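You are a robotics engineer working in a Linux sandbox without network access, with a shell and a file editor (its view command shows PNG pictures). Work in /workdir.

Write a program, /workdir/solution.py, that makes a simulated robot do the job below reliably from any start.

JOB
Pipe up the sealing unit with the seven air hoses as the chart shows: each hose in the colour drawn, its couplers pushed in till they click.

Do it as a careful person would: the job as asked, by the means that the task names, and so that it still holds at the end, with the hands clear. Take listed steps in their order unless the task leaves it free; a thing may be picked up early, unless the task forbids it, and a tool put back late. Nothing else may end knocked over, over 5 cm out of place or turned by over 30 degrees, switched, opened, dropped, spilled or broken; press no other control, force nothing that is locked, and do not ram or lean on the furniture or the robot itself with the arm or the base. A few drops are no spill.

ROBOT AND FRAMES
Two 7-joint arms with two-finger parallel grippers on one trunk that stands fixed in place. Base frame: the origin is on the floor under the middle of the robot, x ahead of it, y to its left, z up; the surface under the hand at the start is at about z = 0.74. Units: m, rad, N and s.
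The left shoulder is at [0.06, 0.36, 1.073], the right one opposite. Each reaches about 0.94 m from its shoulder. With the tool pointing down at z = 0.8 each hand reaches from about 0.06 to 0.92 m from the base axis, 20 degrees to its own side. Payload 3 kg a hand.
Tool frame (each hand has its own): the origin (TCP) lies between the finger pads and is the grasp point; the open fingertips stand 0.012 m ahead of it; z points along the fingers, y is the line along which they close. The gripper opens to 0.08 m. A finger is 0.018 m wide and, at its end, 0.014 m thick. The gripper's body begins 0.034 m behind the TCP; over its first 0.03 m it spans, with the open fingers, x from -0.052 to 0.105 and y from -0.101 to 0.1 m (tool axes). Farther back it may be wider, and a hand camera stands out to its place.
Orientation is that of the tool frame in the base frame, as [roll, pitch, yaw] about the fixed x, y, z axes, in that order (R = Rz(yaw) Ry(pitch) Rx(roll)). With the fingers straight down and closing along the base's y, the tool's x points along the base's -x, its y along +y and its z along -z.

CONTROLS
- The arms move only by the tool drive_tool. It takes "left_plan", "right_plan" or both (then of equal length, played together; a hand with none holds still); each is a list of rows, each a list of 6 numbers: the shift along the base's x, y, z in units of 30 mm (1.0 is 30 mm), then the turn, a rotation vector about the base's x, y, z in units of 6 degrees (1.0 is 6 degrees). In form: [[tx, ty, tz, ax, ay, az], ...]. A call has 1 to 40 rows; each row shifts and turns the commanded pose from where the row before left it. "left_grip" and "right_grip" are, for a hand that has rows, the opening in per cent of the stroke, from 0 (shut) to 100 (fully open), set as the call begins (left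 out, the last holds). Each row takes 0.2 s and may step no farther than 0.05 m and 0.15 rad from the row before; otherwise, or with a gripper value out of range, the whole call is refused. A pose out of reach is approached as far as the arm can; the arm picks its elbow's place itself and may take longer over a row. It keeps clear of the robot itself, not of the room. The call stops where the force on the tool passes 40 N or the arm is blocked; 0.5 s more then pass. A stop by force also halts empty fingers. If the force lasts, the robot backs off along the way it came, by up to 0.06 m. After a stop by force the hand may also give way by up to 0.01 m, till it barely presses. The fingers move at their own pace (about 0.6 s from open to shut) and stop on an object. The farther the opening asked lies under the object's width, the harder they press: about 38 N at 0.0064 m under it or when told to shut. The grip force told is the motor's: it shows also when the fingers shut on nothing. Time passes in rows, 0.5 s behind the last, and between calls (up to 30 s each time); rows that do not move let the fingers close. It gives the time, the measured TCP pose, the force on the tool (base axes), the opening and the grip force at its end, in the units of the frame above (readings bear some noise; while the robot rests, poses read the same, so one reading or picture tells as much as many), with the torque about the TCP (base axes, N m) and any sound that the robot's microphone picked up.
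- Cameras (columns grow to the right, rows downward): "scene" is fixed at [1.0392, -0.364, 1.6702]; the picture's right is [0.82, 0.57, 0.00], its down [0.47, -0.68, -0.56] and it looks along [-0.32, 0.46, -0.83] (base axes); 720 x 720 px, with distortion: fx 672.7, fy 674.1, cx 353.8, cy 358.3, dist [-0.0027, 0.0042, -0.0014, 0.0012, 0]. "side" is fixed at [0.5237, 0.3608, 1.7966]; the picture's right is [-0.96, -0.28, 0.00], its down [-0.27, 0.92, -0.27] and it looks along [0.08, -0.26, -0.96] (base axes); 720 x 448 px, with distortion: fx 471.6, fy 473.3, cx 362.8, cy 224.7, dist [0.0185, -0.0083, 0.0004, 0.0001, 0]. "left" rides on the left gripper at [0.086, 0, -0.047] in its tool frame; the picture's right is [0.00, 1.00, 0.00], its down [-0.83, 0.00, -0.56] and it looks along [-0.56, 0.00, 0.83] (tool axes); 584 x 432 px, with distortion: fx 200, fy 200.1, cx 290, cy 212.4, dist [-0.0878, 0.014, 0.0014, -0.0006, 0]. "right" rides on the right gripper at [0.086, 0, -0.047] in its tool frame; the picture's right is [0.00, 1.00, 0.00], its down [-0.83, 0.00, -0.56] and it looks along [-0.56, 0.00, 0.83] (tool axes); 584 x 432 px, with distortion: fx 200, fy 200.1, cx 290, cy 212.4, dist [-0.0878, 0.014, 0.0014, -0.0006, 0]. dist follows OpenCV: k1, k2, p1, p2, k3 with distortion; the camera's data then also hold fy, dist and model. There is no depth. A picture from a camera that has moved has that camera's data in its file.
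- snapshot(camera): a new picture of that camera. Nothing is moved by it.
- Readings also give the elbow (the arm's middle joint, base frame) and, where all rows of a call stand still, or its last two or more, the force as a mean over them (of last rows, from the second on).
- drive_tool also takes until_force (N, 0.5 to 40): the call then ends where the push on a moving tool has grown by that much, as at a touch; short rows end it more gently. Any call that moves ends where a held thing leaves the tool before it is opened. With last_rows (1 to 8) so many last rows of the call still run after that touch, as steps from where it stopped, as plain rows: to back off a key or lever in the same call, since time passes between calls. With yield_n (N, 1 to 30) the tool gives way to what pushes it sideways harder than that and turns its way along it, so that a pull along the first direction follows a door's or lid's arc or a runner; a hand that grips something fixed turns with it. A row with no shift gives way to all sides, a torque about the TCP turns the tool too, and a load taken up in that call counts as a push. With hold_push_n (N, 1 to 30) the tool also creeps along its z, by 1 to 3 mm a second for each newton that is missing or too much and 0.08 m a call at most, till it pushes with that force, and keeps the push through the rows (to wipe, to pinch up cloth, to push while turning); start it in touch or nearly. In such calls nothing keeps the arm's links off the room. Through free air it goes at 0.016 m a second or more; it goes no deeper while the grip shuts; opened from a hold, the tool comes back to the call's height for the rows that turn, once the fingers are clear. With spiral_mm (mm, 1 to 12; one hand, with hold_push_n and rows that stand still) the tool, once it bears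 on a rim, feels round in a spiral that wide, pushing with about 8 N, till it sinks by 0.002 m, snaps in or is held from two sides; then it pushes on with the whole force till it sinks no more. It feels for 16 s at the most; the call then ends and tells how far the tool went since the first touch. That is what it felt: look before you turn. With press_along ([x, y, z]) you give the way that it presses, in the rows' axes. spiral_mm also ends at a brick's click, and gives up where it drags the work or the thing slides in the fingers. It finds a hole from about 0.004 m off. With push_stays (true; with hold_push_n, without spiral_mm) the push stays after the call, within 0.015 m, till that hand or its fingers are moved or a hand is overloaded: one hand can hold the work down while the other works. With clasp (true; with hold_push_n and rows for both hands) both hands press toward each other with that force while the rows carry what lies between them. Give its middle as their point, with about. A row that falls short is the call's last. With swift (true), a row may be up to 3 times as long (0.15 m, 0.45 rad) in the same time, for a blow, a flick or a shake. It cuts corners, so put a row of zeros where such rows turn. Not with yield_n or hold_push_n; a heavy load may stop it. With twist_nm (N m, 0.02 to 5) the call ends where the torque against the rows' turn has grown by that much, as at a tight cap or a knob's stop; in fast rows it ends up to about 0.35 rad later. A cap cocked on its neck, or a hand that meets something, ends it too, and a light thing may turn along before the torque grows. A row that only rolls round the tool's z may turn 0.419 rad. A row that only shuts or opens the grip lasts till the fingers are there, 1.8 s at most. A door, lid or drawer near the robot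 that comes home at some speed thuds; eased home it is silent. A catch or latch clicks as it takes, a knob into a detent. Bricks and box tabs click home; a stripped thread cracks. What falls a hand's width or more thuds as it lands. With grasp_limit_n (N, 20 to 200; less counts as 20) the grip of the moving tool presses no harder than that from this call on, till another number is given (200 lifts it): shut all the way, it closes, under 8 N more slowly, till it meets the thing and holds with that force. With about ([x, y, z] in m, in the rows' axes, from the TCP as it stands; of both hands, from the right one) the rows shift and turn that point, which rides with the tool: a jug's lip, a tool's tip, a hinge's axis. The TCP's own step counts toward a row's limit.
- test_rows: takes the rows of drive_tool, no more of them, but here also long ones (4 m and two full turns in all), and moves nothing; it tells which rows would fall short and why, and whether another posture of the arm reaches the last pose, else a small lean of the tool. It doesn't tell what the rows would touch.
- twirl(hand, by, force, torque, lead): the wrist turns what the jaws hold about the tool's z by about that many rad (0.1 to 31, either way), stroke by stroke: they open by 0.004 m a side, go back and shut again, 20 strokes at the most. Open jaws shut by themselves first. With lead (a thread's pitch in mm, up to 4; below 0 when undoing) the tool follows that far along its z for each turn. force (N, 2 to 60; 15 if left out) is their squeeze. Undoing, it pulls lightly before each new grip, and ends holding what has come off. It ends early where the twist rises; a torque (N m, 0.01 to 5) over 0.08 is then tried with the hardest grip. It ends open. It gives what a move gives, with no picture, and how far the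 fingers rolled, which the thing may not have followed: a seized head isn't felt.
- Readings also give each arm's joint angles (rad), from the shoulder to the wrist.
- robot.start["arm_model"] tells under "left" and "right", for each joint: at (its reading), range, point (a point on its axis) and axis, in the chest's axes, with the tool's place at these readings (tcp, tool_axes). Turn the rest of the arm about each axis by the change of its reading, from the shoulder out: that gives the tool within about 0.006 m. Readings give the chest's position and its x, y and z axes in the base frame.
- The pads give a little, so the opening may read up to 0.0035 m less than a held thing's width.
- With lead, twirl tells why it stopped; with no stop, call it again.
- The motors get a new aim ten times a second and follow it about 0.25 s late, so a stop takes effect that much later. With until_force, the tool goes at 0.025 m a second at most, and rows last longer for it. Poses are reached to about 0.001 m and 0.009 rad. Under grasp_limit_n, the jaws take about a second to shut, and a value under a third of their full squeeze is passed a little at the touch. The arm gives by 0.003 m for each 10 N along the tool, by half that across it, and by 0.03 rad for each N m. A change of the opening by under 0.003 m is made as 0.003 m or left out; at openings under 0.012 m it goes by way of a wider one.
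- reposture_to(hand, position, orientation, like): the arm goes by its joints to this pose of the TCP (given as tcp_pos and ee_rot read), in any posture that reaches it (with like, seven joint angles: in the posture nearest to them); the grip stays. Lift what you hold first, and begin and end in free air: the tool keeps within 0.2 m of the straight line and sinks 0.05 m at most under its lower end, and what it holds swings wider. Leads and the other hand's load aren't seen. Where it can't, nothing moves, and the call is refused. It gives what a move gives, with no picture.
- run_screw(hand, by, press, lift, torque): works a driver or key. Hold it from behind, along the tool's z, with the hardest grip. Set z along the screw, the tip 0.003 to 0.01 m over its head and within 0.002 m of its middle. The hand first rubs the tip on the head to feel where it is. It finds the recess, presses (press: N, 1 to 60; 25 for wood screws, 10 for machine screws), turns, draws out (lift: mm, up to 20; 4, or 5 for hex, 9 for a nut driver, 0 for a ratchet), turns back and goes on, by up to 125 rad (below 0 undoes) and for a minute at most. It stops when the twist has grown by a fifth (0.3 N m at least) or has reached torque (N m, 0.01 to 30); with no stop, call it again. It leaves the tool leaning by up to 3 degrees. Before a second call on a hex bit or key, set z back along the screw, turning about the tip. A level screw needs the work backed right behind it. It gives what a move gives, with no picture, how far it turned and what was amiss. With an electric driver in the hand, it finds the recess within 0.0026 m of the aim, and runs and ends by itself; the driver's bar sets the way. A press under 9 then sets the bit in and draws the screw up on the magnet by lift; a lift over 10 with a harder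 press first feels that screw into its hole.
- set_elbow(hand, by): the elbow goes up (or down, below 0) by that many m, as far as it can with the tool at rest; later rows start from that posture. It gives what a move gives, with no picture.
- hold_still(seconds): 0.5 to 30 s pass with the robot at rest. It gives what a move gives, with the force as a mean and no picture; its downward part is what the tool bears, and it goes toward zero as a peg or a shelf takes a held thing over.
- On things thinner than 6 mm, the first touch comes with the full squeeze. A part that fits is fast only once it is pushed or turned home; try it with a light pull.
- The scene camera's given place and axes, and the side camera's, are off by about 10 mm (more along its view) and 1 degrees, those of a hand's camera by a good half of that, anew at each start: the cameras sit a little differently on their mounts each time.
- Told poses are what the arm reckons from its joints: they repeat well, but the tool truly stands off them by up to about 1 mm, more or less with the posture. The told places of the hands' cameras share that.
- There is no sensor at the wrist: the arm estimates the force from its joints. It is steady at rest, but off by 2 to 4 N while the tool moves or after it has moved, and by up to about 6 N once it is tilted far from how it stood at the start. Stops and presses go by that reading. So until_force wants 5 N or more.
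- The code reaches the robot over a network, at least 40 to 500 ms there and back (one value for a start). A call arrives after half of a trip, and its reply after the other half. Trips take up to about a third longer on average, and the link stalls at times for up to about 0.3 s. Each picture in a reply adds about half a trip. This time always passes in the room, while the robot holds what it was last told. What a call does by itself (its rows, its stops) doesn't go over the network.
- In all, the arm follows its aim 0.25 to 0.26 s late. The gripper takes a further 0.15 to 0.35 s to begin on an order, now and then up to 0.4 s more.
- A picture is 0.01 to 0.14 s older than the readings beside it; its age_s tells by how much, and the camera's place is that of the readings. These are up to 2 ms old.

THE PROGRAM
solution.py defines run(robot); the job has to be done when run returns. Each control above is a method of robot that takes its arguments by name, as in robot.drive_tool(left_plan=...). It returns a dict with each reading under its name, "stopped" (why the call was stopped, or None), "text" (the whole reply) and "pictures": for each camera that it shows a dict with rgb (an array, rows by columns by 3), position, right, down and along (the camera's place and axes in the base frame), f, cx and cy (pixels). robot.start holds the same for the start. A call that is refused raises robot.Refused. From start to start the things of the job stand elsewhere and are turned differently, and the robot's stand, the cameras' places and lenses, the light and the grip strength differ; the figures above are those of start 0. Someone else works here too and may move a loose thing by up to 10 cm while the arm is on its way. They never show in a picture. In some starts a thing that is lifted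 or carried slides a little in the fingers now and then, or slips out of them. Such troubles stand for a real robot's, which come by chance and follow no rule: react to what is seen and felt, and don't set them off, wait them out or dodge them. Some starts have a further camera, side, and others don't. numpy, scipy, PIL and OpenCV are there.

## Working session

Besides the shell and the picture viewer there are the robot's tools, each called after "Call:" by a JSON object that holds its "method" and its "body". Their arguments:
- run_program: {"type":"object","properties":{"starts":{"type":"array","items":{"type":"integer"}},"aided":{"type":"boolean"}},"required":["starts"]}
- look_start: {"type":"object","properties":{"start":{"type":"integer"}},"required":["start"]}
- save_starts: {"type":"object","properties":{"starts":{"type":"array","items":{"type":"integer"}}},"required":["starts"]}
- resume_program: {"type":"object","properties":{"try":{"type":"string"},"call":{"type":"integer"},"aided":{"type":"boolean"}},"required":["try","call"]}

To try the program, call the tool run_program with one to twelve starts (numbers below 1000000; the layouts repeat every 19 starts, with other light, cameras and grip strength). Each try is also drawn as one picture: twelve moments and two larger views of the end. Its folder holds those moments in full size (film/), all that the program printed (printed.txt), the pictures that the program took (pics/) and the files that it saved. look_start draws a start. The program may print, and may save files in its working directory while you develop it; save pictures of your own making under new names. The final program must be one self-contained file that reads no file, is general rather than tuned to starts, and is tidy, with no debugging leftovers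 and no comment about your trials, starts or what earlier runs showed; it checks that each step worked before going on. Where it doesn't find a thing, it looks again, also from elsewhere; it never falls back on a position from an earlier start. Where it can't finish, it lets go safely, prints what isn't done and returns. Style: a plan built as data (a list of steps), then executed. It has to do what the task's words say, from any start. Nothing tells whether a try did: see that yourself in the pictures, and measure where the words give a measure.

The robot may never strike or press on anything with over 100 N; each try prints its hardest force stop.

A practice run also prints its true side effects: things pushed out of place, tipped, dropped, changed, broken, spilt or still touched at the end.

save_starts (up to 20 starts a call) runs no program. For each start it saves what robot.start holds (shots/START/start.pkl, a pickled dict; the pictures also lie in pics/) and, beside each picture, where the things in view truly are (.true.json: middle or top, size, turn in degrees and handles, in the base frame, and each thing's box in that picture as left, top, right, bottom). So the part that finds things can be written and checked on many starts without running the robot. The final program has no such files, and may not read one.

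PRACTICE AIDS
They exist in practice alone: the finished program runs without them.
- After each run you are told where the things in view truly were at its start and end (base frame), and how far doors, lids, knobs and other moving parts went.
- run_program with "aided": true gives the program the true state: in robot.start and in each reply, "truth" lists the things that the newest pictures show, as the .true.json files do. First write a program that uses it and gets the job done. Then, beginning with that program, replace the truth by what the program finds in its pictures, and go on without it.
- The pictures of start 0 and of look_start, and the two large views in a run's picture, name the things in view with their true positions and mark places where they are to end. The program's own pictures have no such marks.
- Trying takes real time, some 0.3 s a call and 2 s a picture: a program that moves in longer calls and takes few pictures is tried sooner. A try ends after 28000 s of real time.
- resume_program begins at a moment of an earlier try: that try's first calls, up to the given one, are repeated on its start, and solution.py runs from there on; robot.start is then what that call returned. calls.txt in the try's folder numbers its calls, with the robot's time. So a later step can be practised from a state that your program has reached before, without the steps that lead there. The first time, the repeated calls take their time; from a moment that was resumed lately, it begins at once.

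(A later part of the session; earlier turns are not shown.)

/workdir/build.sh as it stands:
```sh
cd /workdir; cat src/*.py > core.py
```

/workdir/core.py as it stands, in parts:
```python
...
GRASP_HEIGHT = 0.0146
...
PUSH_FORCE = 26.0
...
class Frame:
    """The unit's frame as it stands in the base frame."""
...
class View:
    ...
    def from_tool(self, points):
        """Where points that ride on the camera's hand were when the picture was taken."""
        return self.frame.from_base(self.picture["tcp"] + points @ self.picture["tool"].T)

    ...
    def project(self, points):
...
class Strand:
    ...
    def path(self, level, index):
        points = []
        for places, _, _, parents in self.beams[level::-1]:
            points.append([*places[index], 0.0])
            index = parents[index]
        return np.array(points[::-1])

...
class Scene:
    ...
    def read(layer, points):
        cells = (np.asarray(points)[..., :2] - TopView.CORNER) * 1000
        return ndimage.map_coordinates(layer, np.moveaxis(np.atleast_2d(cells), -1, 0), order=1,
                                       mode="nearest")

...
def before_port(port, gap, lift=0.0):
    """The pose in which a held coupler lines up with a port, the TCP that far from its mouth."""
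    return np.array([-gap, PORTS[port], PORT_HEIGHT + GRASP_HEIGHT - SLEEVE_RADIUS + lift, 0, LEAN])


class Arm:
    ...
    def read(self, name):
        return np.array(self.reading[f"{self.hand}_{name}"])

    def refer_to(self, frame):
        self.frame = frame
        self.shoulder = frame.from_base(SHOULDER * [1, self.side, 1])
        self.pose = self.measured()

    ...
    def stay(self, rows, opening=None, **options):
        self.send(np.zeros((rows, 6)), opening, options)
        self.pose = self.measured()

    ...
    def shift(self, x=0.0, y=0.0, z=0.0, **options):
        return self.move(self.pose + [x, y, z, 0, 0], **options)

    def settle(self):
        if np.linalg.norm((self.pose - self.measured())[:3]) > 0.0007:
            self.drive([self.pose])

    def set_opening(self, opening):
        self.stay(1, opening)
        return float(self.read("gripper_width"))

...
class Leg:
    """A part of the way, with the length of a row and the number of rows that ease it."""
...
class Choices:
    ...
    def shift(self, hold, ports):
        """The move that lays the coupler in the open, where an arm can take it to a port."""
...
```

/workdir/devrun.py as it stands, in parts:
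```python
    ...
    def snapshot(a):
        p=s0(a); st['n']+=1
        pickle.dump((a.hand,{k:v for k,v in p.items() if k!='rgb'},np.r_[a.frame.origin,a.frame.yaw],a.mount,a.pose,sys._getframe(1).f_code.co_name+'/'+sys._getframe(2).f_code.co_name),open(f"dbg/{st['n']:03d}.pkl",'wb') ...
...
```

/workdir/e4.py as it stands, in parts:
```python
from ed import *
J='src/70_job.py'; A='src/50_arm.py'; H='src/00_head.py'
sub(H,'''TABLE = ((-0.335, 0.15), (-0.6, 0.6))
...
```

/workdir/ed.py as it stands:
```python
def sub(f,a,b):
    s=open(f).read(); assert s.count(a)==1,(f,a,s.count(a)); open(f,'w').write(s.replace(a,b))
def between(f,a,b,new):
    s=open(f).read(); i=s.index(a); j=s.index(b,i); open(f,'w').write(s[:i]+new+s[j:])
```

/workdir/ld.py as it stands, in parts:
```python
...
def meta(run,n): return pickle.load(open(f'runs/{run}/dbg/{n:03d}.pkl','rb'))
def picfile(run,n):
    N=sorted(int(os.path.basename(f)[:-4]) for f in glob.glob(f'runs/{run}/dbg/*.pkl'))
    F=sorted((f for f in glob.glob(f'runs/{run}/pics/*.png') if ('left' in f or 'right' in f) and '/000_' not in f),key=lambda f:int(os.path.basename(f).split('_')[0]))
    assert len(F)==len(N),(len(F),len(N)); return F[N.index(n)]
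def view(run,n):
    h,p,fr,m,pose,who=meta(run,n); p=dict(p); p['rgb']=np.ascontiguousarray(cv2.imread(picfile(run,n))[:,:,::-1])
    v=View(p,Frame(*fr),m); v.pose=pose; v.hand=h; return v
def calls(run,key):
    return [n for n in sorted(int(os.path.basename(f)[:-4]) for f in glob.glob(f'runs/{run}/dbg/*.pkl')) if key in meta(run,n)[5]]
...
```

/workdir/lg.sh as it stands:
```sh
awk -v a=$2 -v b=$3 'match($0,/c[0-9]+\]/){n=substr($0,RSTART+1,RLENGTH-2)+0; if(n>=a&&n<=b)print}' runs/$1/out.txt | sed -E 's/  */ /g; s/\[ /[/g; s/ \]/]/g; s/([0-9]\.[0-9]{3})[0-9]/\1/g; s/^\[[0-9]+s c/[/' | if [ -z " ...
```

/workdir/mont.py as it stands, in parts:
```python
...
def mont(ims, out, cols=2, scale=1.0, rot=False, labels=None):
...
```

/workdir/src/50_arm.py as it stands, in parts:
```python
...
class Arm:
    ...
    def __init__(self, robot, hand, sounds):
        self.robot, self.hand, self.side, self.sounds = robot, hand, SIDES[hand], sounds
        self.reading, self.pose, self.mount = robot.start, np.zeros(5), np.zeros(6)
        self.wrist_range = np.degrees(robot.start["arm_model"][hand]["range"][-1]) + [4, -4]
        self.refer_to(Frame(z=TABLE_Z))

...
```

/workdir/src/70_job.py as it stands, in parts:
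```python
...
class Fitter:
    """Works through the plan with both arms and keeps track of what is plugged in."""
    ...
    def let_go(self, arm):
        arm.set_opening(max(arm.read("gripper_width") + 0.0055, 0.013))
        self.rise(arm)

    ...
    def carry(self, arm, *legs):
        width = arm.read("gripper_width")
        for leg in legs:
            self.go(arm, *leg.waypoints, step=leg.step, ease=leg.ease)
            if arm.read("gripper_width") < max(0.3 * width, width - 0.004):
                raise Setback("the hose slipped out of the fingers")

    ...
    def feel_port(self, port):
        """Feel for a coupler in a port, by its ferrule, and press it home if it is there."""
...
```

```bash
cd /workdir && cat ed.py mont.py && python3 - <<'E'
from ed import *
sub('src/50_arm.py','''        self.wrist_range = np.degrees(robot.start["arm_model"][hand]["range"][-1]) + [4, -4]
''','''        rolls = self.side * np.degrees(robot.start["arm_model"][hand]["range"][-1])
        self.wrist_range = np.sort(rolls) + [10, -10]
''')
E
sh build.sh; grep -v '    \. ' runs/023_start63/out.txt | cut -c1-170
```

```text
def sub(f,a,b):
    s=open(f).read(); assert s.count(a)==1,(f,a,s.count(a)); open(f,'w').write(s.replace(a,b))
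def between(f,a,b,new):
    s=open(f).read(); i=s.index(a); j=s.index(b,i); open(f,'w').write(s[:i]+new+s[j:])
import sys, cv2, numpy as np
def mont(ims, out, cols=2, scale=1.0, rot=False, labels=None):
    L=[]
    for i,im in enumerate(ims):
        lab=None
        if isinstance(im,str): lab=im.split('/')[-1]; im=cv2.imread(im)
        if labels: lab=labels[i]
        if rot: im=cv2.rotate(im,cv2.ROTATE_180)
        im=cv2.resize(im,None,fx=scale,fy=scale,interpolation=cv2.INTER_CUBIC if scale>=1 else cv2.INTER_AREA)
        if lab: cv2.putText(im,lab,(3,14),0,0.5,(0,0,255),1)
        L.append(im)
    h=max(i.shape[0] for i in L); w=max(i.shape[1] for i in L)
    rows=(len(L)+cols-1)//cols
    M=np.zeros((rows*h,cols*w,3),np.uint8)
    for k,i in enumerate(L): M[k//cols*h:k//cols*h+i.shape[0],k%cols*w:k%cols*w+i.shape[1]]=i
    cv2.imwrite(out,M)
if __name__=='__main__':
    out,cols,scale,rot=sys.argv[1:5]
    mont(sys.argv[5:],out,int(cols),float(scale),rot=='1')
[50s c28] MOVE r blue C1 0 cost 0.40 hold 0.11 None [ -0.234  -0.161 103.   ] -> [-0.186  0.2  ]
[99s c40] HELD blue C1
[107s c43] blue hose from 7 to C1: clicked into port C1
[112s c47] MOVE r blue 7 1 cost 0.18 hold 0.14 None [ -0.196   0.212 126.25 ] -> [-0.196  0.212]
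[137s c55] HELD blue 7
[144s c57] blue hose from 7 to C1: clicked into port 7
[159s c67] MOVE r black 6 0 cost 1.63 hold 0.23 None [-0.15 -0.31 98.  ] -> [-0.196 -0.226]
[207s c79] HELD black 6
[215s c82] black hose from 6 to C2: clicked into port 6
[220s c86] MOVE r black C2 1 cost 0.12 hold 0.09 None [ -0.209  -0.241 -83.75 ] -> [-0.209 -0.241]
[239s c93] HELD black C2
[246s c96] black hose from 6 to C2: clicked into port C2
[259s c105] MOVE r yellow 5 0 cost 1.64 hold 0.10 None [-0.207  0.121 86.25 ] -> [-0.195 -0.256]
[308s c117] HELD yellow 5
[315s c120] yellow hose from 5 to T: clicked into port 5
[320s c124] MOVE r yellow T 1 cost 0.12 hold 0.09 None [ -0.201  -0.274 -82.25 ] -> [-0.201 -0.274]
[338s c131] HELD yellow T
[345s c133] yellow hose from 5 to T: clicked into port T
[358s c142] MOVE l blue shift 0 cost 1.79 hold 0.05 51 [-0.137  0.293 26.684] -> [-0.2   0.06]
[408s c161] MOVE l black 1 0 cost 1.21 hold 0.11 None [ -0.215   0.302 -97.   ] -> [-0.195  0.316]
[451s c173] HELD black 1
[458s c175] black hose from 1 to B2: clicked into port 1
[465s c180] MOVE l black B2 1 cost 0.14 hold 0.11 None [-0.223  0.323 87.   ] -> [-0.223  0.323]
[484s c187] HELD black B2
[495s c189] black hose from 1 to B2: clicked into port B2
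[510s c199] MOVE l black shift 0 cost 1.94 hold 0.18 49 [  0.072   0.439 -64.154] -> [-0.2  0.3]
[565s c219] MOVE l black 3 0 cost 2.17 hold 0.13 None [  -0.172    0.284 -117.75 ] -> [-0.192  0.315]
[610s c231] HELD black 3
[617s c233] black hose from 3 to A2: clicked into port 3
[622s c237] MOVE l black A2 1 cost 0.15 hold 0.12 None [-0.214  0.31  77.75 ] -> [-0.214  0.31 ]
[640s c244] HELD black A2
[648s c247] black hose from 3 to A2: clicked into port A2
[662s c256] MOVE r blue shift 0 cost 2.17 hold 0.02 52 [ -0.135  -0.472 -11.078] -> [-0.2  -0.27]
[712s c276] MOVE r blue shift 0 cost 4.47 hold 0.11 51 [ -0.249  -0.483 -19.076] -> [-0.2  -0.24]
[766s c296] MOVE r blue B1 0 cost 2.40 hold 0.12 None [ -0.169  -0.238 104.5  ] -> [-0.221 -0.075]
[809s c308] HELD blue B1
[817s c311] blue hose from 2 to B1: clicked into port B1
[821s c315] MOVE r blue 2 1 cost 0.11 hold 0.09 None [ -0.247  -0.054 -83.75 ] -> [-0.247 -0.054]
[841s c323] HELD blue 2
[848s c325] blue hose from 2 to B1: clicked into port 2
[864s c335] MOVE l blue shift 0 cost 4.86 hold 1.21 30 [-0.062  0.07  -1.25 ] -> [-0.2  0.3]
[886s c340] trying again: the fingers closed to 0.0 mm
[900s c349] MOVE l blue shift 0 cost 5.06 hold 1.49 6 [ -0.15    0.076 -26.833] -> [-0.2  0.3]
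[951s c369] INSPECT {'2'}
[951s c369] FEEL 2
[959s c373] port 2 is not plugged
[964s c377] MOVE l blue shift 1 cost 1.79 hold 0.57 15 [ -0.148   0.17  -68.   ] -> [-0.2  0.3]
[983s c383] trying again: the fingers closed to 0.0 mm
[990s c387] MOVE l blue 2 1 cost 3.78 hold 3.77 None [ -0.126   0.089 -62.5  ] -> [-0.126  0.089]
[1008s c394] HELD blue 2
[1015s c397] blue hose from 2 to B1: clicked into port 2
[1029s c406] MOVE l blue shift 0 cost 4.81 hold 0.05 52 [-0.263  0.218 22.651] -> [-0.17  0.24]
[1083s c426] INSPECT {'3'}
[1083s c426] FEEL 3
[1091s c430] port 3 is not plugged
[1100s c435] MOVE l black shift 1 cost 4.51 hold 2.70 23 [-0.066  0.079 -3.945] -> [-0.14  0.42]
[1114s c440] trying again: the fingers closed to 0.0 mm
[1118s c444] trying again: the free end of the black hose from 3 to A2 cannot be taken
[1123s c446] MOVE l black shift 1 cost 2.20 hold 0.71 7 [ -0.09    0.014 -20.419] -> [-0.23 -0.  ]
[1153s c460] MOVE l black 3 1 cost 0.08 hold 0.08 None [ -0.252   0.012 -72.25 ] -> [-0.252  0.012]
[1174s c467] HELD black 3
[1201s c473] black hose from 3 to A2: clicked into port 3
[1215s c482] MOVE l blue shift 0 cost 2.07 hold 0.01 52 [-0.235  0.419  0.824] -> [-0.2   0.21]
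[1268s c503] MOVE l blue 4 0 cost 0.76 hold 0.20 None [  -0.155    0.229 -138.5  ] -> [-0.19   0.315]
[1317s c515] HELD blue 4
[1324s c518] blue hose from 4 to A1: clicked into port 4
[1330s c522] MOVE l blue A1 1 cost 0.24 hold 0.22 None [  -0.28     0.245 -200.   ] -> [-0.28   0.245]
[1355s c530] HELD blue A1
[1408s c543] trying again: no click at port A1
[1415s c545] MOVE l blue A1 1 cost 0.20 hold 0.19 None [  -0.199    0.268 -173.75 ] -> [-0.199  0.268]
[1437s c552] HELD blue A1
[1488s c565] trying again: no click at port A1
[1494s c567] MOVE l blue A1 1 cost 0.21 hold 0.17 None [  -0.172    0.265 -156.25 ] -> [-0.172  0.265]
[1521s c575] HELD blue A1
[1571s c587] trying again: no click at port A1
[1578s c590] MOVE l blue A1 1 cost 0.17 hold 0.14 None [  -0.183    0.27  -128.5  ] -> [-0.183  0.27 ]
[1604s c597] HELD blue A1
[1637s c602] blue hose from 4 to A1: clicked into port A1
[1650s c611] INSPECT set()
[1654s c612] END 14 cpu 308.03
```

```bash
cd /workdir && R=runs/023_start63/dbg; python3 mont.py v/a.jpg 1 0.9 0 $R/142_scene.jpg $R/161_scene.jpg $R/335_scene.jpg $R/406_scene.jpg
```

```text
(no output)
```

View /workdir/v/a.jpg

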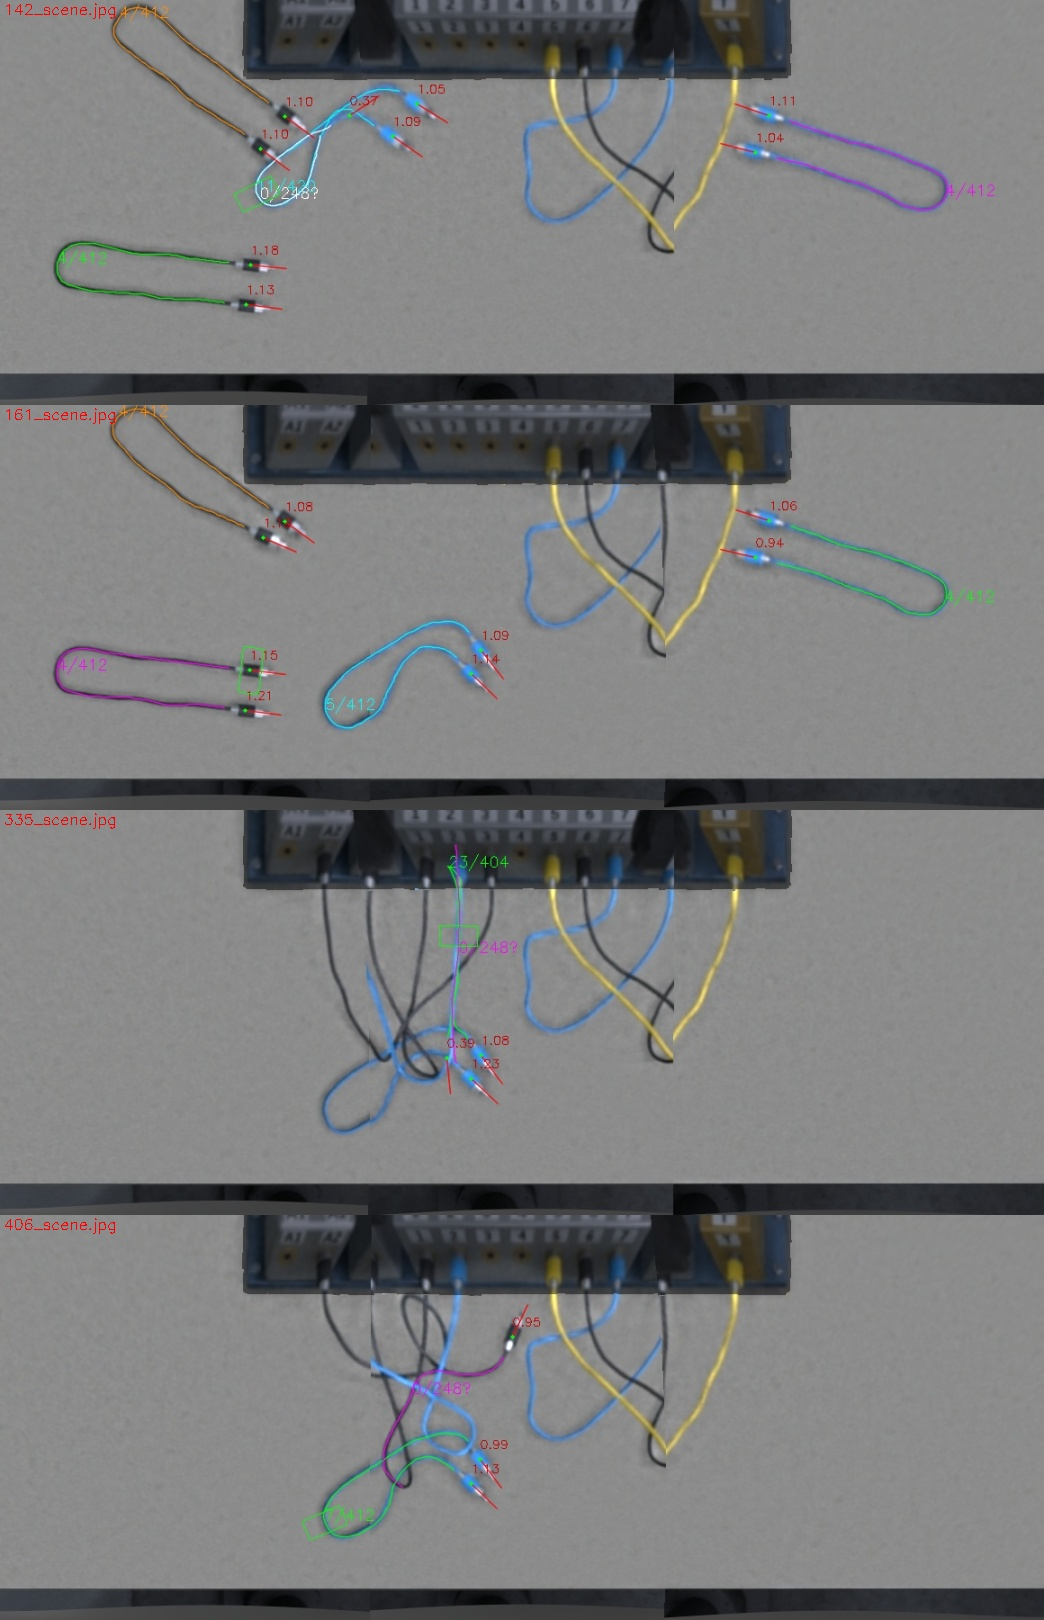

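```bash
cd /workdir && cat ld.py; sh lg.sh 023_start63 522 604 | grep -v ELB | cut -c1-230 | grep -E "HELD|touch|MOVE|trying|0\.01[0-9] .* w 0.01" 
```

```text
from dev import *
import core,re,os
from core import *
np.set_printoptions(precision=3,suppress=True,linewidth=200)
def meta(run,n): return pickle.load(open(f'runs/{run}/dbg/{n:03d}.pkl','rb'))
def picfile(run,n):
    N=sorted(int(os.path.basename(f)[:-4]) for f in glob.glob(f'runs/{run}/dbg/*.pkl'))
    F=sorted((f for f in glob.glob(f'runs/{run}/pics/*.png') if ('left' in f or 'right' in f) and '/000_' not in f),key=lambda f:int(os.path.basename(f).split('_')[0]))
    assert len(F)==len(N),(len(F),len(N)); return F[N.index(n)]
def view(run,n):
    h,p,fr,m,pose,who=meta(run,n); p=dict(p); p['rgb']=np.ascontiguousarray(cv2.imread(picfile(run,n))[:,:,::-1])
    v=View(p,Frame(*fr),m); v.pose=pose; v.hand=h; return v
def calls(run,key):
    return [n for n in sorted(int(os.path.basename(f)[:-4]) for f in glob.glob(f'runs/{run}/dbg/*.pkl')) if key in meta(run,n)[5]]
def line(run,n):
    return next((l for l in open(f'runs/{run}/out.txt') if f' c{n}]' in l),'')
[522] MOVE l blue A1 1 cost 0.24 hold 0.22 None [-0.28 0.245 -200.] -> [-0.28 0.245]
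[528] . l 1 [-0.280 0.243 0.014 -200.089 9.912] F [0.4 -1.1 0.5] w 0.013 38.0  
[530] HELD blue A1
[533] . l 4 [-0.020 0.269 0.050 1.029 9.224] F [-6.4 9. -10.] w 0.013 37.9  the left tool went since the first touch: [0.003, -0.000, 0.001]
[536] . l 4 [-0.021 0.270 0.053 -0.757 8.078] F [-0.1 -0.9 -0.7] w 0.013 38.0  the left tool went since the first touch: [0.004, -0.000, 0.003] | stopped in row 4 (left hand): it sank and bears again, or is hel
[541] . l 6 [-0.201 0.269 0.017 -199.860 10.198] F [0.4 -1.2 1.] w 0.013 37.8  
[542] . l 1 [-0.201 0.269 0.017 -199.860 10.198] F [0.2 -1.3 1.] w 0.018 0.5  
[543] trying again: no click at port A1
[545] MOVE l blue A1 1 cost 0.20 hold 0.19 None [-0.199 0.268 -173.75] -> [-0.199 0.268]
[550] . l 1 [-0.200 0.266 0.014 -171.957 10.026] F [0.5 -0.2 1.1] w 0.013 38.2  
[552] HELD blue A1
[554] . l 4 [-0.023 0.270 0.042 -0.069 8.193] F [-2.7 -1.4 1.1] w 0.013 38.1  the left tool went since the first touch: [0.002, -0.000, -0.007] | stopped in row 4 (left hand): it sank and bears again, or is hel
[557] . l 4 [-0.021 0.270 0.051 -0.642 -7.505] F [-2.2 0.5 -0.1] w 0.013 38.1  the left tool went since the first touch: [0.003, 0.000, 0.002] | stopped in row 4 (left hand): it sank and bears again, or is held
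[563] . l 6 [-0.201 0.328 0.016 -172.300 10.084] F [1. -1.2 0.6] w 0.013 38.0  
[564] . l 1 [-0.201 0.328 0.016 -172.300 10.084] F [0.8 -1.3 0.9] w 0.019 0.4  
[565] trying again: no click at port A1
[567] MOVE l blue A1 1 cost 0.21 hold 0.17 None [-0.172 0.265 -156.25] -> [-0.172 0.265]
[573] . l 1 [-0.172 0.263 0.014 -152.19 9.912] F [-0.2 -0.8 1.3] w 0.013 38.5  
[575] HELD blue A1
[577] . l 4 [-0.022 0.270 0.041 0.227 9.396] F [-6.5 -3.9 -3.4] w 0.013 37.8  the left tool went since the first touch: [0.002, 0.000, -0.008]
[580] . l 4 [-0.018 0.270 0.049 -0.757 -5.500] F [-1.7 -0.8 1.2] w 0.013 37.8  the left tool went since the first touch: [0.009, 0.000, -0.000] | stopped in row 4 (left hand): it sank and bears again, or is hel
[585] . l 6 [-0.201 0.298 0.017 -152.19 9.683] F [0.5 -1.4 0.5] w 0.013 38.2  
[586] . l 1 [-0.201 0.298 0.016 -152.075 9.683] F [0.5 -1.5 0.] w 0.019 0.1  
[587] trying again: no click at port A1
[590] MOVE l blue A1 1 cost 0.17 hold 0.14 None [-0.183 0.27 -128.5] -> [-0.183 0.27]
[595] . l 1 [-0.183 0.267 0.013 -130.303 9.912] F [1. -1.2 2.6] w 0.013 38.3  
[597] HELD blue A1
[599] . l 4 [-0.022 0.270 0.042 -0.413 9.568] F [-5.2 -13.4 -4.7] w 0.013 37.8  the left tool went since the first touch: [0.002, 0.000, -0.007]
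[601] . l 4 [-0.034 0.270 0.049 -0.012 -6.589] F [0.4 -2.2 1.9] w 0.013 38.3  
[602] . l 4 [-0.015 0.270 0.048 -1.502 -3.609] F [-0.9 -1.5 1.3] w 0.013 38.4  the left tool went since the first touch: [0.010, 0.0, -0.001] | heard: snap | stopped in row 4 (left hand): it sank and bears agai
[603] . l 1 [-0.015 0.270 0.048 -1.502 -3.609] F [0.9 -0.9 1.1] w 0.019 0.0  
[604] . l 4 [-0.014 0.270 0.124 -1.559 -3.609] F [0.1 -1.3 -0.2] w 0.019 0.1  
```

```bash
cd /workdir && cat ins.py; python3 ins.py 023 | tail -40
```

```text
import sys,re,glob,numpy as np
np.set_printoptions(precision=1,suppress=True,linewidth=200)
R=[]
for f in sorted(sum((glob.glob(f'runs/{a}_*/out.txt') for a in sys.argv[1:]),[])):
    prev=None;g=None
    for l in open(f):
        m=re.search(r'c(\d+)\]\s+\. (\w) (\d+) \[(.*?)\] err \[(.*?)\] F \[(.*?)\] w (\S+) (\S+)',l)
        if not m: continue
        p=np.array(m[4].split(),float)
        if m[3]=='1' and p[2]<0.025 and float(m[8])>10: g=p
        t=re.search(r'touch: \[(.*?)\]',l)
        if t: R.append([prev[2]*1e3-42-(g[2]*1e3-7),pe[1],prev[4]-g[4],*np.array(eval(t[1]))*1e3,(p[2]-prev[2])*1e3,p[4]-prev[4],p[0]*1e3,'snap' in l,int(f.split('start')[1].split('/')[0]),int(m[1])])
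        prev=p; pe=np.array(m[5].split(),float)
R=np.array(R); print('aimz aimy dtilt wx wy wz dzfinal dtiltfinal xfinal snap start call'); print(len(R),np.median(R,0),'\n',R.std(0))
print(R[(np.abs(R[:,5]-.4)>.7)|(R[:,9]==0)|(np.abs(R[:,4])>.8)])
aimz aimy dtilt wx wy wz dzfinal dtiltfinal xfinal snap start call
126 [  0.4   0.    0.    7.5   0.    0.3  -0.3  -1.7 -15.8   1.   63.  198. ] 
 [  0.4   0.4   3.    1.3   0.3   1.4   1.4   0.9   2.    0.3 294.8 140.4]
[[   0.3   -0.    -0.5    8.1    0.    -0.5   -0.6   -1.4  -15.9    1.  1000.    91. ]
 [   0.9   -0.    -0.2    8.3   -0.2   -0.6   -0.8   -2.   -15.6    1.  1000.   330. ]
 [  -0.4    0.4    0.2    7.6    0.3    1.6    1.3   -3.3  -15.8    1.    40.    99. ]
 [   0.6    0.1   -0.3    9.6    0.8   -1.4   -2.5   -3.4  -15.6    1.    53.   187. ]
 [   0.7   -0.3    0.5    9.1    0.7   -1.1   -2.5   -2.1  -14.3    1.    53.   306. ]
 [   0.8   -0.5   -0.1    7.6    0.     1.1   -0.3   -2.5  -17.2    1.    60.   190. ]
 [   0.1    0.3    0.3    3.7   -0.9    1.     0.7   -2.1  -20.6    0.    63.   469. ]
 [   0.7   -0.3    0.5    3.1   -0.2    1.2    0.2   -1.1  -20.2    0.    63.   533. ]
 [   0.4   -0.2    0.4    4.    -0.3    3.1    3.5   -2.2  -21.3    0.    63.   536. ]
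 [   0.3    0.6    0.     2.2   -0.1   -7.    -7.2   -1.8  -23.4    0.    63.   554. ]
 [  -0.1    0.1  -16.5    3.9    0.4    2.3    2.3   -1.   -21.2    0.    63.   557. ]
 [   0.4   -0.     0.2    2.7    0.3   -8.5   -8.6   -0.7  -22.4    0.    63.   577. ]
 [   0.2   -0.   -19.9    9.5    0.9   -0.3   -0.7    4.5  -18.4    0.    63.   580. ]
 [   0.4    0.5    0.4    2.5    0.9   -7.3   -7.2   -0.7  -22.9    0.    63.   599. ]
 [   0.4    0.3  -16.5   10.4    0.    -1.    -1.2    3.   -15.2    1.    63.   602. ]
 [   0.2    1.2   -0.2    3.2   -0.3    2.5    2.3   -2.2  -18.3    0.    73.   141. ]
 [   0.2   -0.2    0.     3.6   -0.1   -5.7   -5.4   -0.8  -24.5    0.    80.    95. ]]
```

```bash
cd /workdir && python3 - <<'E'
from ld import *
from mont import mont
R='023_start63'
print([(n,meta(R,n)[5]) for n in calls(R,'') if n>515])
N=[n for n in calls(R,'') if 520<n<600]
mont([picfile(R,n) for n in N],'v/a.jpg',3,0.85,True,[str(n) for n in N])
E
sh lg.sh 023_start63 545 554
```

```text
[(522, 'look/views'), (525, 'look/check_hold'), (530, 'push/perform'), (545, 'look/views'), (547, 'look/check_hold'), (552, 'push/perform'), (567, 'look/views'), (570, 'look/check_hold'), (575, 'push/perform'), (590, 'look/views'), (592, 'look/check_hold'), (597, 'push/perform'), (606, 'look/views'), (608, 'look/views'), (611, 'look/views')]
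[545] MOVE l blue A1 1 cost 0.20 hold 0.19 None [-0.199 0.268 -173.75] -> [-0.199 0.268]
[546] . l 26 [-0.229 0.263 0.114 -173.847 10.084] F [0.5 -0.7 1.6] w 0.021 0.0  
[548] . l 5 [-0.2 0.266 0.043 -172.472 10.084] F [-0.3 -1.1 2.] w 0.021 0.1  
[549] . l 10 [-0.200 0.266 0.014 -171.957 10.026] F [0.4 0. 1.1] w 0.021 0.0  
[550] . l 1 [-0.200 0.266 0.014 -171.957 10.026] F [0.5 -0.2 1.1] w 0.013 38.2  
[551] . l 30 [-0.059 0.269 0.09 -0.069 10.026] F [0.1 -2.2 -1.5] w 0.013 38.2  
[552] HELD blue A1
[553] . l 5 [-0.033 0.270 0.049 -0.184 10.026] F [0.3 -1.7 -0.1] w 0.013 38.3  
[554] . l 4 [-0.023 0.270 0.042 -0.069 8.193] F [-2.7 -1.4 1.1] w 0.013 38.1  the left tool went since the first touch: [0.002, -0.000, -0.007] | stopped in row 4 (left hand): it sank and bears again, or is hel
```

View /workdir/v/a.jpg

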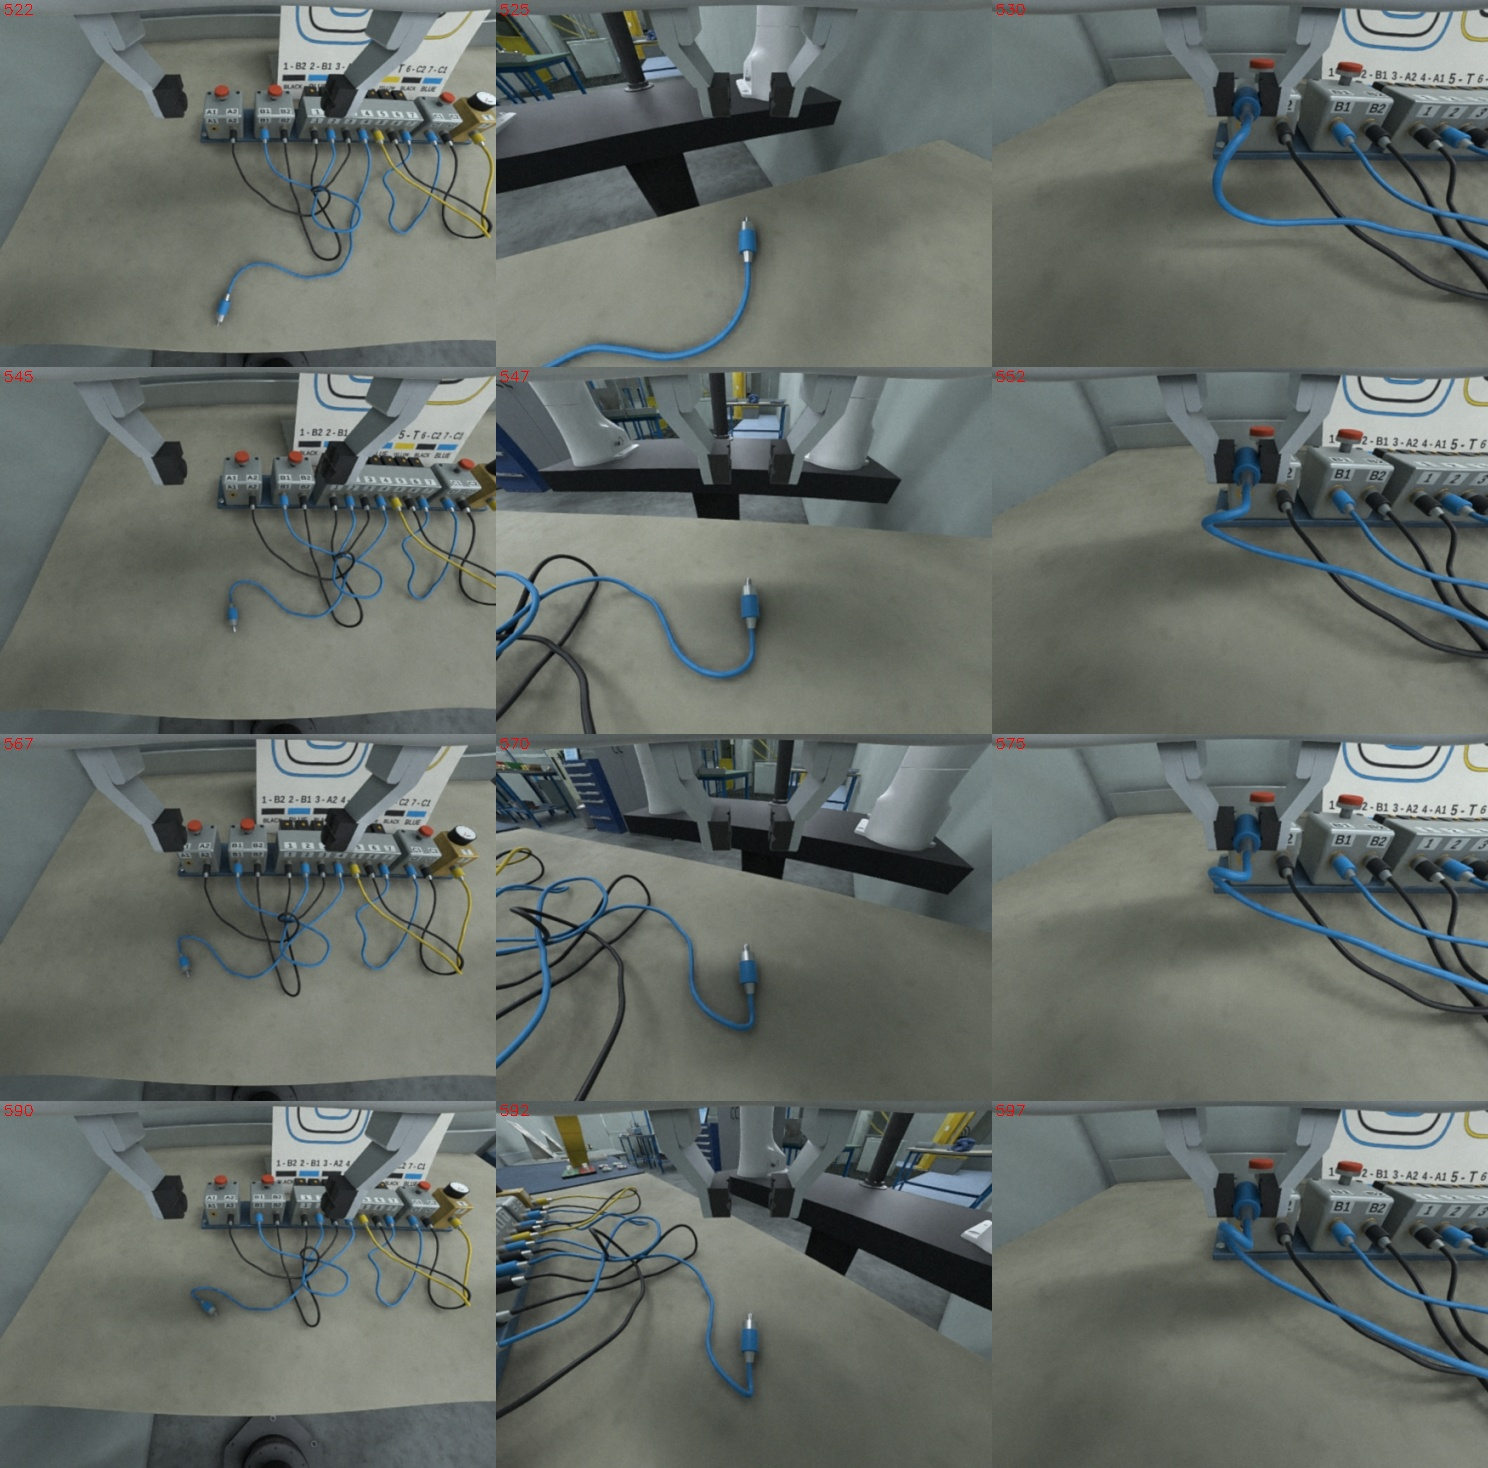

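```bash
cd /workdir && cat > held.py <<'E'
from ld import *
def held(batch):
    out=[]
    for d in sorted(glob.glob(f'runs/{batch}_*')):
        R=d.split('/')[1]; L=open(d+'/out.txt').read().split('\n'); g=None
        for i,l in enumerate(L):
            m=re.search(r'\. (\w) 1 \[(.*?)\] .* w (\S+) (\S+)',l)
            if m and float(m[4])>10 and float(m[2].split()[2])<.025: g=np.array(m[2].split(),float)
            m=re.search(r'c(\d+)\] HELD (\w+) (\w+)',l)
            if m:
                t=next((x for x in L[i:i+8] if 'first touch' in x),None)
                if t: out.append(dict(R=R,n=int(m[1]),colour=m[2],port=m[3],w=np.array(eval(re.search(r'touch: \[(.*?)\]',t)[1]))*1e3,snap='snap' in t,g=g))
    return out
E
python3 - <<'E'
from held import *
from mont import mont
H=held('023'); print(len(H))
for h in H: h['v']=view(h['R'],h['n'])
pickle.dump(H,open('held.pkl','wb'))
odd=[h for h in H if not h['snap'] or abs(h['w'][2]-.3)>1]
rest=[h for h in H if h['snap'] and abs(h['w'][2]-.3)<=1][::6][:27-len(odd)]
ims=[];lab=[]
for h in odd+rest:
    v=h['v']; c=v.project(v.from_tool(np.array([0.003,0,0.0076]))).round().astype(int)
    ims.append(np.ascontiguousarray((255*(v.picture['rgb'][c[1]-45:c[1]+45,c[0]-28:c[0]+28,::-1]/255)**.7).astype(np.uint8))); lab.append(f"{h['R'][9:]}/{h['n']} {h['port']} {h['w'][2]:.1f}{'' if h['snap'] else ' X'}")
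mont(ims,'v/a.jpg',9,3,True,lab)
E
```

```text
119
```

View /workdir/v/a.jpg

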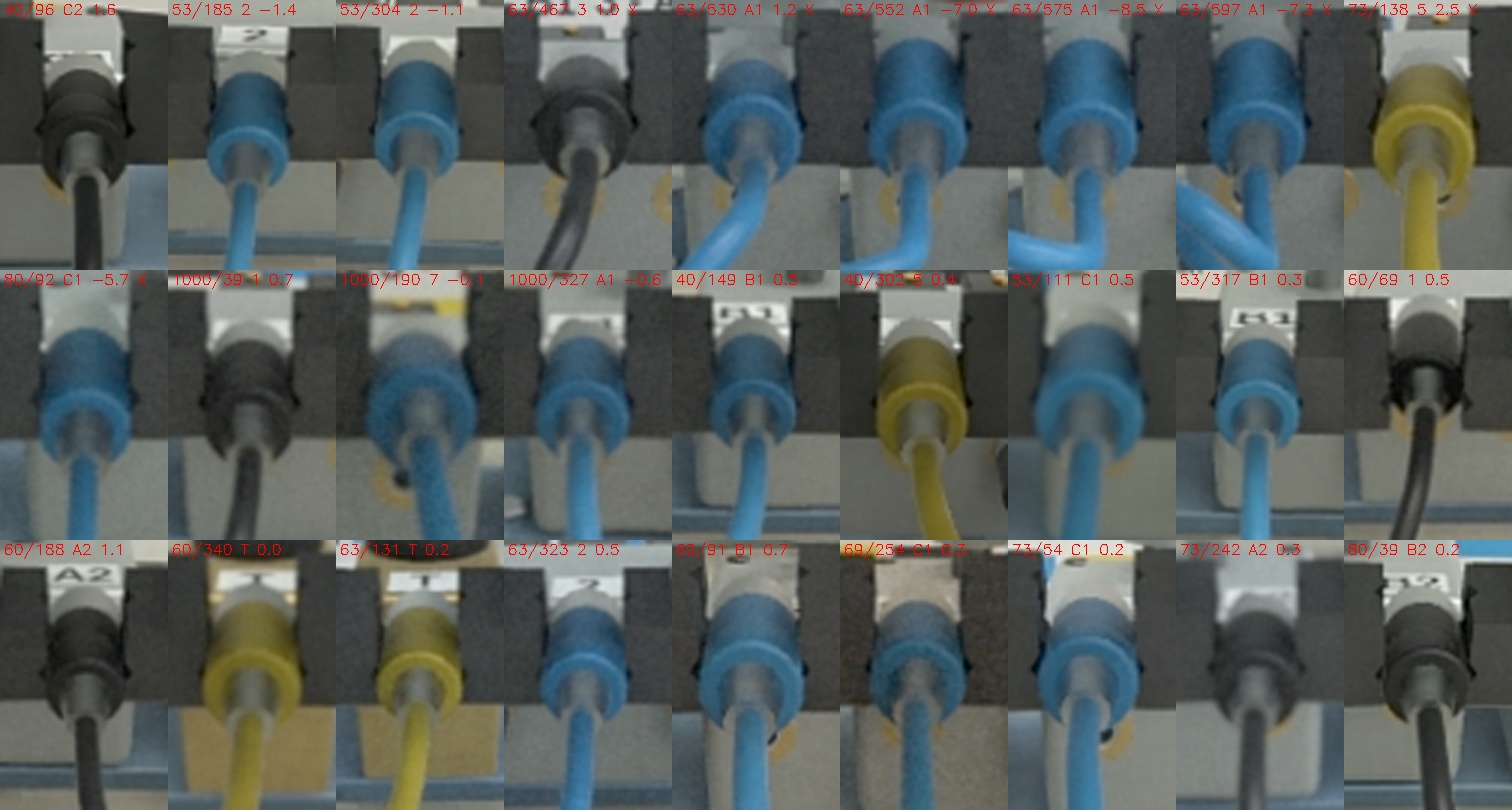

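```bash
cd /workdir && grep -E '^ *(92|138) ' runs/023_start80/calls.txt runs/023_start73/calls.txt | cut -c1-150; head -3 runs/023_start80/calls.txt | cut -c1-150; python3 - <<'E'
from ed import *
between('src/70_job.py','    def push_home(','    def feel_port(','''    def press(self, arm):
        self.sounds.discard("snap")
        arm.stay(4, hold_push_n=PUSH_FORCE, spiral_mm=5, press_along=arm.frame.axes[:, 0].tolist())
        return "snap" in self.sounds

    def push_home(self, hold, port):
        """Push the held coupler into a port, and tell whether it clicked.

        One that sits askew in the fingers jams. It is then rocked level about its tip in a loose
        grip: upward if the hand had to sink to find the hole, else downward.
        """
        arm, lift = hold.arm, hold.pose[2] - GRASP_HEIGHT + 0.0004
        ready = before_port(port, 0.034, lift)
        self.carry(arm, Leg([before_port(port, 0.044, lift + 0.003), ready], 0.015, 2))
        arm.settle()
        self.doubtful.add(port)
        clicked = self.press(arm)
        rock = 0.0035 if arm.pose[2] < ready[2] - 0.002 else -0.0035
        for height in arm.pose[2] + rock * np.arange(1, 3):
            if not clicked:
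                arm.set_opening(arm.read("gripper_width") - 0.0005)
                arm.shift(x=0.001, z=height - arm.pose[2], step=0.001, ease=1)
                arm.set_opening(0.0)
                clicked = self.press(arm)
        if not clicked:
            self.carry(arm, Leg([arm.pose - [0.02, 0, 0, 0, 0]], 0.004, 1))
        self.doubtful.discard(port)
        return clicked

''')
E
sh build.sh
cat > respush.py <<'E'
import sys,pickle,glob,os; sys.path.insert(0,'/workdir')
import devrun, numpy as np, types
def go(robot,run,n):
    h=next(h for h in pickle.load(open('/workdir/held.pkl','rb')) if h['R']==run and h['n']==n)
    hand,p,fr,m,pose,who=pickle.load(open(f'/workdir/runs/{run}/dbg/{n:03d}.pkl','rb'))
    if 'arm_model' not in robot.start: robot.start['arm_model']=pickle.load(open('/workdir/shots/0/start.pkl','rb'))['arm_model']
    def hook(core,st,P):
        def ex(f):
            for a in f.arms: a.refer_to(core.Frame(*fr))
            a=next(a for a in f.arms if a.hand==hand)
            p0=core.Fitter.press
            def press(f,arm): r=p0(f,arm); arm.snapshot(); return r
            core.Fitter.press=press
            print('clicked',f.push_home(types.SimpleNamespace(arm=a,pose=h['g']),h['port'])); f.let_go(a)
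            raise InterruptedError
        core.Fitter.execute=ex
    devrun.run(robot,hook)
E
cat > solution.py <<'E'
import sys; sys.path.insert(0,'/workdir')
import respush
def run(robot):
    t=robot.start['t']
    C={235:('023_start80',92),360:('023_start73',138),1174:('023_start63',467),1355:('023_start63',530),1437:('023_start63',552),1521:('023_start63',575)}
    respush.go(robot,*C[min(C,key=lambda k:abs(k-t))])
E
grep -h HELD runs/023_start80/out.txt | grep c92; grep -h HELD runs/023_start73/out.txt | grep c138
```

```text
runs/023_start80/calls.txt:92 223.0 s snapshot
runs/023_start80/calls.txt:138 343.8 s drive_tool
runs/023_start73/calls.txt:92 223.7 s drive_tool
runs/023_start73/calls.txt:138 349.4 s snapshot
1 2.3 s drive_tool
2 4.1 s drive_tool
3 4.3 s snapshot
[223s c92] HELD blue C1
[349s c138] HELD yellow 5
```

Call:
{"method": "resume_program", "body": {"try": "023_start80", "call": 92}}

```text
start 80: the program ran to its end; ended at 284 s after 18 calls; force stops 0; side effects: none; picture: runs/024_start80/film.png
truly, at the start (base frame, m): black air hose middle [0.369, 0.477, 0.744]; black coupler middle [0.387, 0.349, 0.747], turned -170.0 degrees; black coupler middle [0.428, 0.369, 0.747], turned -158.0 degrees; blue air hose middle [0.443, -0.218, 0.743]; blue coupler middle [0.39, -0.103, 0.747], turned 157.0 degrees; blue coupler middle [0.433, -0.091, 0.747], turned 164.0 degrees; black air hose middle [0.545, 0.44, 0.743]; black coupler middle [0.576, 0.317, 0.747], turned 30.0 degrees; black coupler middle [0.617, 0.335, 0.747], turned -176.0 degrees; blue air hose middle [0.44, 0.441, 0.743]; blue coupler middle [0.483, 0.323, 0.747], turned -164.0 degrees; blue coupler middle [0.522, 0.345, 0.747], turned -164.0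 degrees; yellow air hose middle [0.455, 0.114, 0.743]; yellow coupler middle [0.367, 0.204, 0.747], turned 160.0 degrees; yellow coupler middle [0.404, 0.23, 0.747], turned -172.0 degrees; black air hose middle [0.496, -0.341, 0.744]
truly, at the end (base frame, m): black air hose middle [0.369, 0.477, 0.744]; black coupler middle [0.387, 0.349, 0.747], turned -170.0 degrees; black coupler middle [0.428, 0.369, 0.747], turned -158.0 degrees; blue air hose middle [0.534, -0.082, 0.749]; blue coupler middle [0.637, -0.157, 0.747], turned 52.0 degrees; blue coupler middle [0.648, -0.04, 0.782], turned -88.0 degrees; black air hose middle [0.529, 0.171, 0.768]; black coupler middle [0.648, 0.195, 0.782], turned -84.0 degrees; black coupler middle [0.648, 0.14, 0.782], turned 90.0 degrees; blue air hose middle [0.44, 0.441, 0.743]; blue coupler middle [0.483, 0.323, 0.747], turned -164.0 degrees; blue coupler middle [0.522, 0.345, 0.747], turned -166.0 degrees; yellow air hose middle [0.455, 0.114, 0.743]; yellow coupler middle [0.367, 0.204, 0.747], turned 165.0 degrees; yellow coupler middle [0.404, 0.23, 0.747], turned -172.0 degrees; black air hose middle [0.391, -0.294, 0.743]
clicked False
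aborted
plugged 0
```

Call:
{"method": "resume_program", "body": {"try": "023_start73", "call": 138}}

```text
start 73: the program ran to its end; ended at 360 s after 6 calls; force stops 0; side effects: none; picture: runs/025_start73/film.png
truly, at the start (base frame, m): black air hose middle [0.433, 0.284, 0.743]; black coupler middle [0.463, 0.198, 0.747], turned -13.0 degrees; black coupler middle [0.505, 0.185, 0.747], turned 153.0 degrees; blue air hose middle [0.478, -0.178, 0.743]; blue coupler middle [0.458, -0.061, 0.747], turned -172.0 degrees; blue coupler middle [0.501, -0.05, 0.747], turned 61.0 degrees; black air hose middle [0.607, 0.327, 0.743]; black coupler middle [0.566, 0.207, 0.747], turned -3.0 degrees; black coupler middle [0.61, 0.2, 0.747], turned 151.0 degrees; blue air hose middle [0.47, 0.423, 0.743]; blue coupler middle [0.441, 0.3, 0.747], turned 11.0 degrees; blue coupler middle [0.486, 0.298, 0.747], turned 151.0 degrees; yellow air hose middle [0.405, 0.033, 0.743]; yellow coupler middle [0.362, 0.152, 0.747], turned 123.0 degrees; yellow coupler middle [0.407, 0.16, 0.747], turned 152.0 degrees; black air hose middle [0.54, -0.169, 0.743]
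truly, at the end (base frame, m): black air hose middle [0.433, 0.284, 0.743]; black coupler middle [0.463, 0.198, 0.747], turned -13.0 degrees; black coupler middle [0.505, 0.185, 0.747], turned 153.0 degrees; blue air hose middle [0.529, -0.076, 0.761]; blue coupler middle [0.648, -0.095, 0.782], turned -89.0 degrees; blue coupler middle [0.648, -0.04, 0.783], turned 172.0 degrees; black air hose middle [0.607, 0.327, 0.743]; black coupler middle [0.566, 0.207, 0.747], turned -3.0 degrees; black coupler middle [0.61, 0.2, 0.747], turned 151.0 degrees; blue air hose middle [0.47, 0.423, 0.743]; blue coupler middle [0.441, 0.3, 0.747], turned 11.0 degrees; blue coupler middle [0.486, 0.298, 0.747], turned 151.0 degrees; yellow air hose middle [0.48, -0.043, 0.762]; yellow coupler middle [0.448, -0.213, 0.747], turned -176.0 degrees; yellow coupler middle [0.648, 0.02, 0.782], turned -107.0 degrees; black air hose middle [0.531, -0.071, 0.77]
clicked True
aborted
plugged 0
```

```bash
cd /workdir && for r in $(ls runs | tail -2); do echo $r; sh lg.sh $r 0 99; done
```

```text
024_start80
[1] . r ELB [-0.060 -0.145 0.087 0.369 10.084] F [0.5 1. 0.] w 0.012 34.3  right hand out of reach, approached as far as the arm can: row 1
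[2] . r 5 [-0.034 -0.145 0.052 -0.271 10.026] F [-0.9 0.4 0.5] w 0.012 33.8  
[3] . r 1 [-0.033 -0.144 0.052 0.197 10.026] F [1. 1.1 -0.1] w 0.012 33.8  
[4] . r 4 [-0.024 -0.145 0.047 0.713 7.391] F [-1.4 0.5 0.1] w 0.012 34.2  the right tool went since the first touch: [0.003, -0.001, -0.004] | stopped in row 4 (right hand): it sank and bears again, or is held
[6] . r 1 [-0.024 -0.145 0.047 0.713 7.391] F [-0.6 0.7 0.4] w 0.012 34.1  
[7] . r 4 [-0.024 -0.145 0.047 0.713 6.990] F [-2. 0. -6.3] w 0.012 33.8  
[8] . r 1 [-0.024 -0.145 0.047 0.713 6.990] F [-2.7 -0.1 -6.1] w 0.012 33.9  
[9] . r 4 [-0.022 -0.145 0.050 0.827 7.219] F [-8.8 -0.6 1.9] w 0.012 34.1  the right tool went since the first touch: [0.001, -0.000, 0.002]
[11] . r 1 [-0.022 -0.145 0.050 0.827 7.391] F [-0.7 0.1 0.5] w 0.012 34.0  
[12] . r 5 [-0.022 -0.145 0.050 1.229 6.818] F [-5.2 1.8 -6.4] w 0.012 34.2  
[13] . r 1 [-0.022 -0.145 0.050 1.229 6.818] F [-4.9 1.6 -6.7] w 0.012 33.4  
[14] . r 4 [-0.022 -0.144 0.049 0.827 9.167] F [-9.8 0.3 0.1] w 0.012 33.7  the right tool went since the first touch: [-0.000, 0.000, -0.000]
[16] . r 6 [-0.038 -0.145 0.050 0.942 9.511] F [0.4 0.5 1.] w 0.012 33.7  
[17] . r 1 [-0.039 -0.145 0.050 0.942 9.511] F [0.3 0.3 0.5] w 0.018 0.1  
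[18] . r 4 [-0.039 -0.145 0.125 0.827 9.797] F [0.3 -0.6 0.2] w 0.018 0.0  
[18] ABORTED
[18] END 0 cpu 0.19

025_start73
[1] . r 5 [-0.034 -0.030 0.050 -0.412 9.969] F [-1. 0.6 0.3] w 0.012 34.8  
[2] . r 1 [-0.033 -0.029 0.049 0.114 10.026] F [0. -1.4 -0.1] w 0.012 33.9  
[3] . r 4 [-0.013 -0.029 0.050 0.400 8.307] F [-2. -2.9 -0.7] w 0.013 35.2  the right tool went since the first touch: [0.007, -0.000, 0.000] | heard: snap | stopped in row 4 (right hand): it sank and bears aga
[5] . r 1 [-0.013 -0.029 0.050 0.400 8.307] F [1.2 0.3 -1.5] w 0.017 0.1  
[6] . r 4 [-0.014 -0.029 0.124 0.400 8.307] F [1.5 0.9 -1.] w 0.017 0.1  
[6] ABORTED
[6] END 0 cpu 0.05
```

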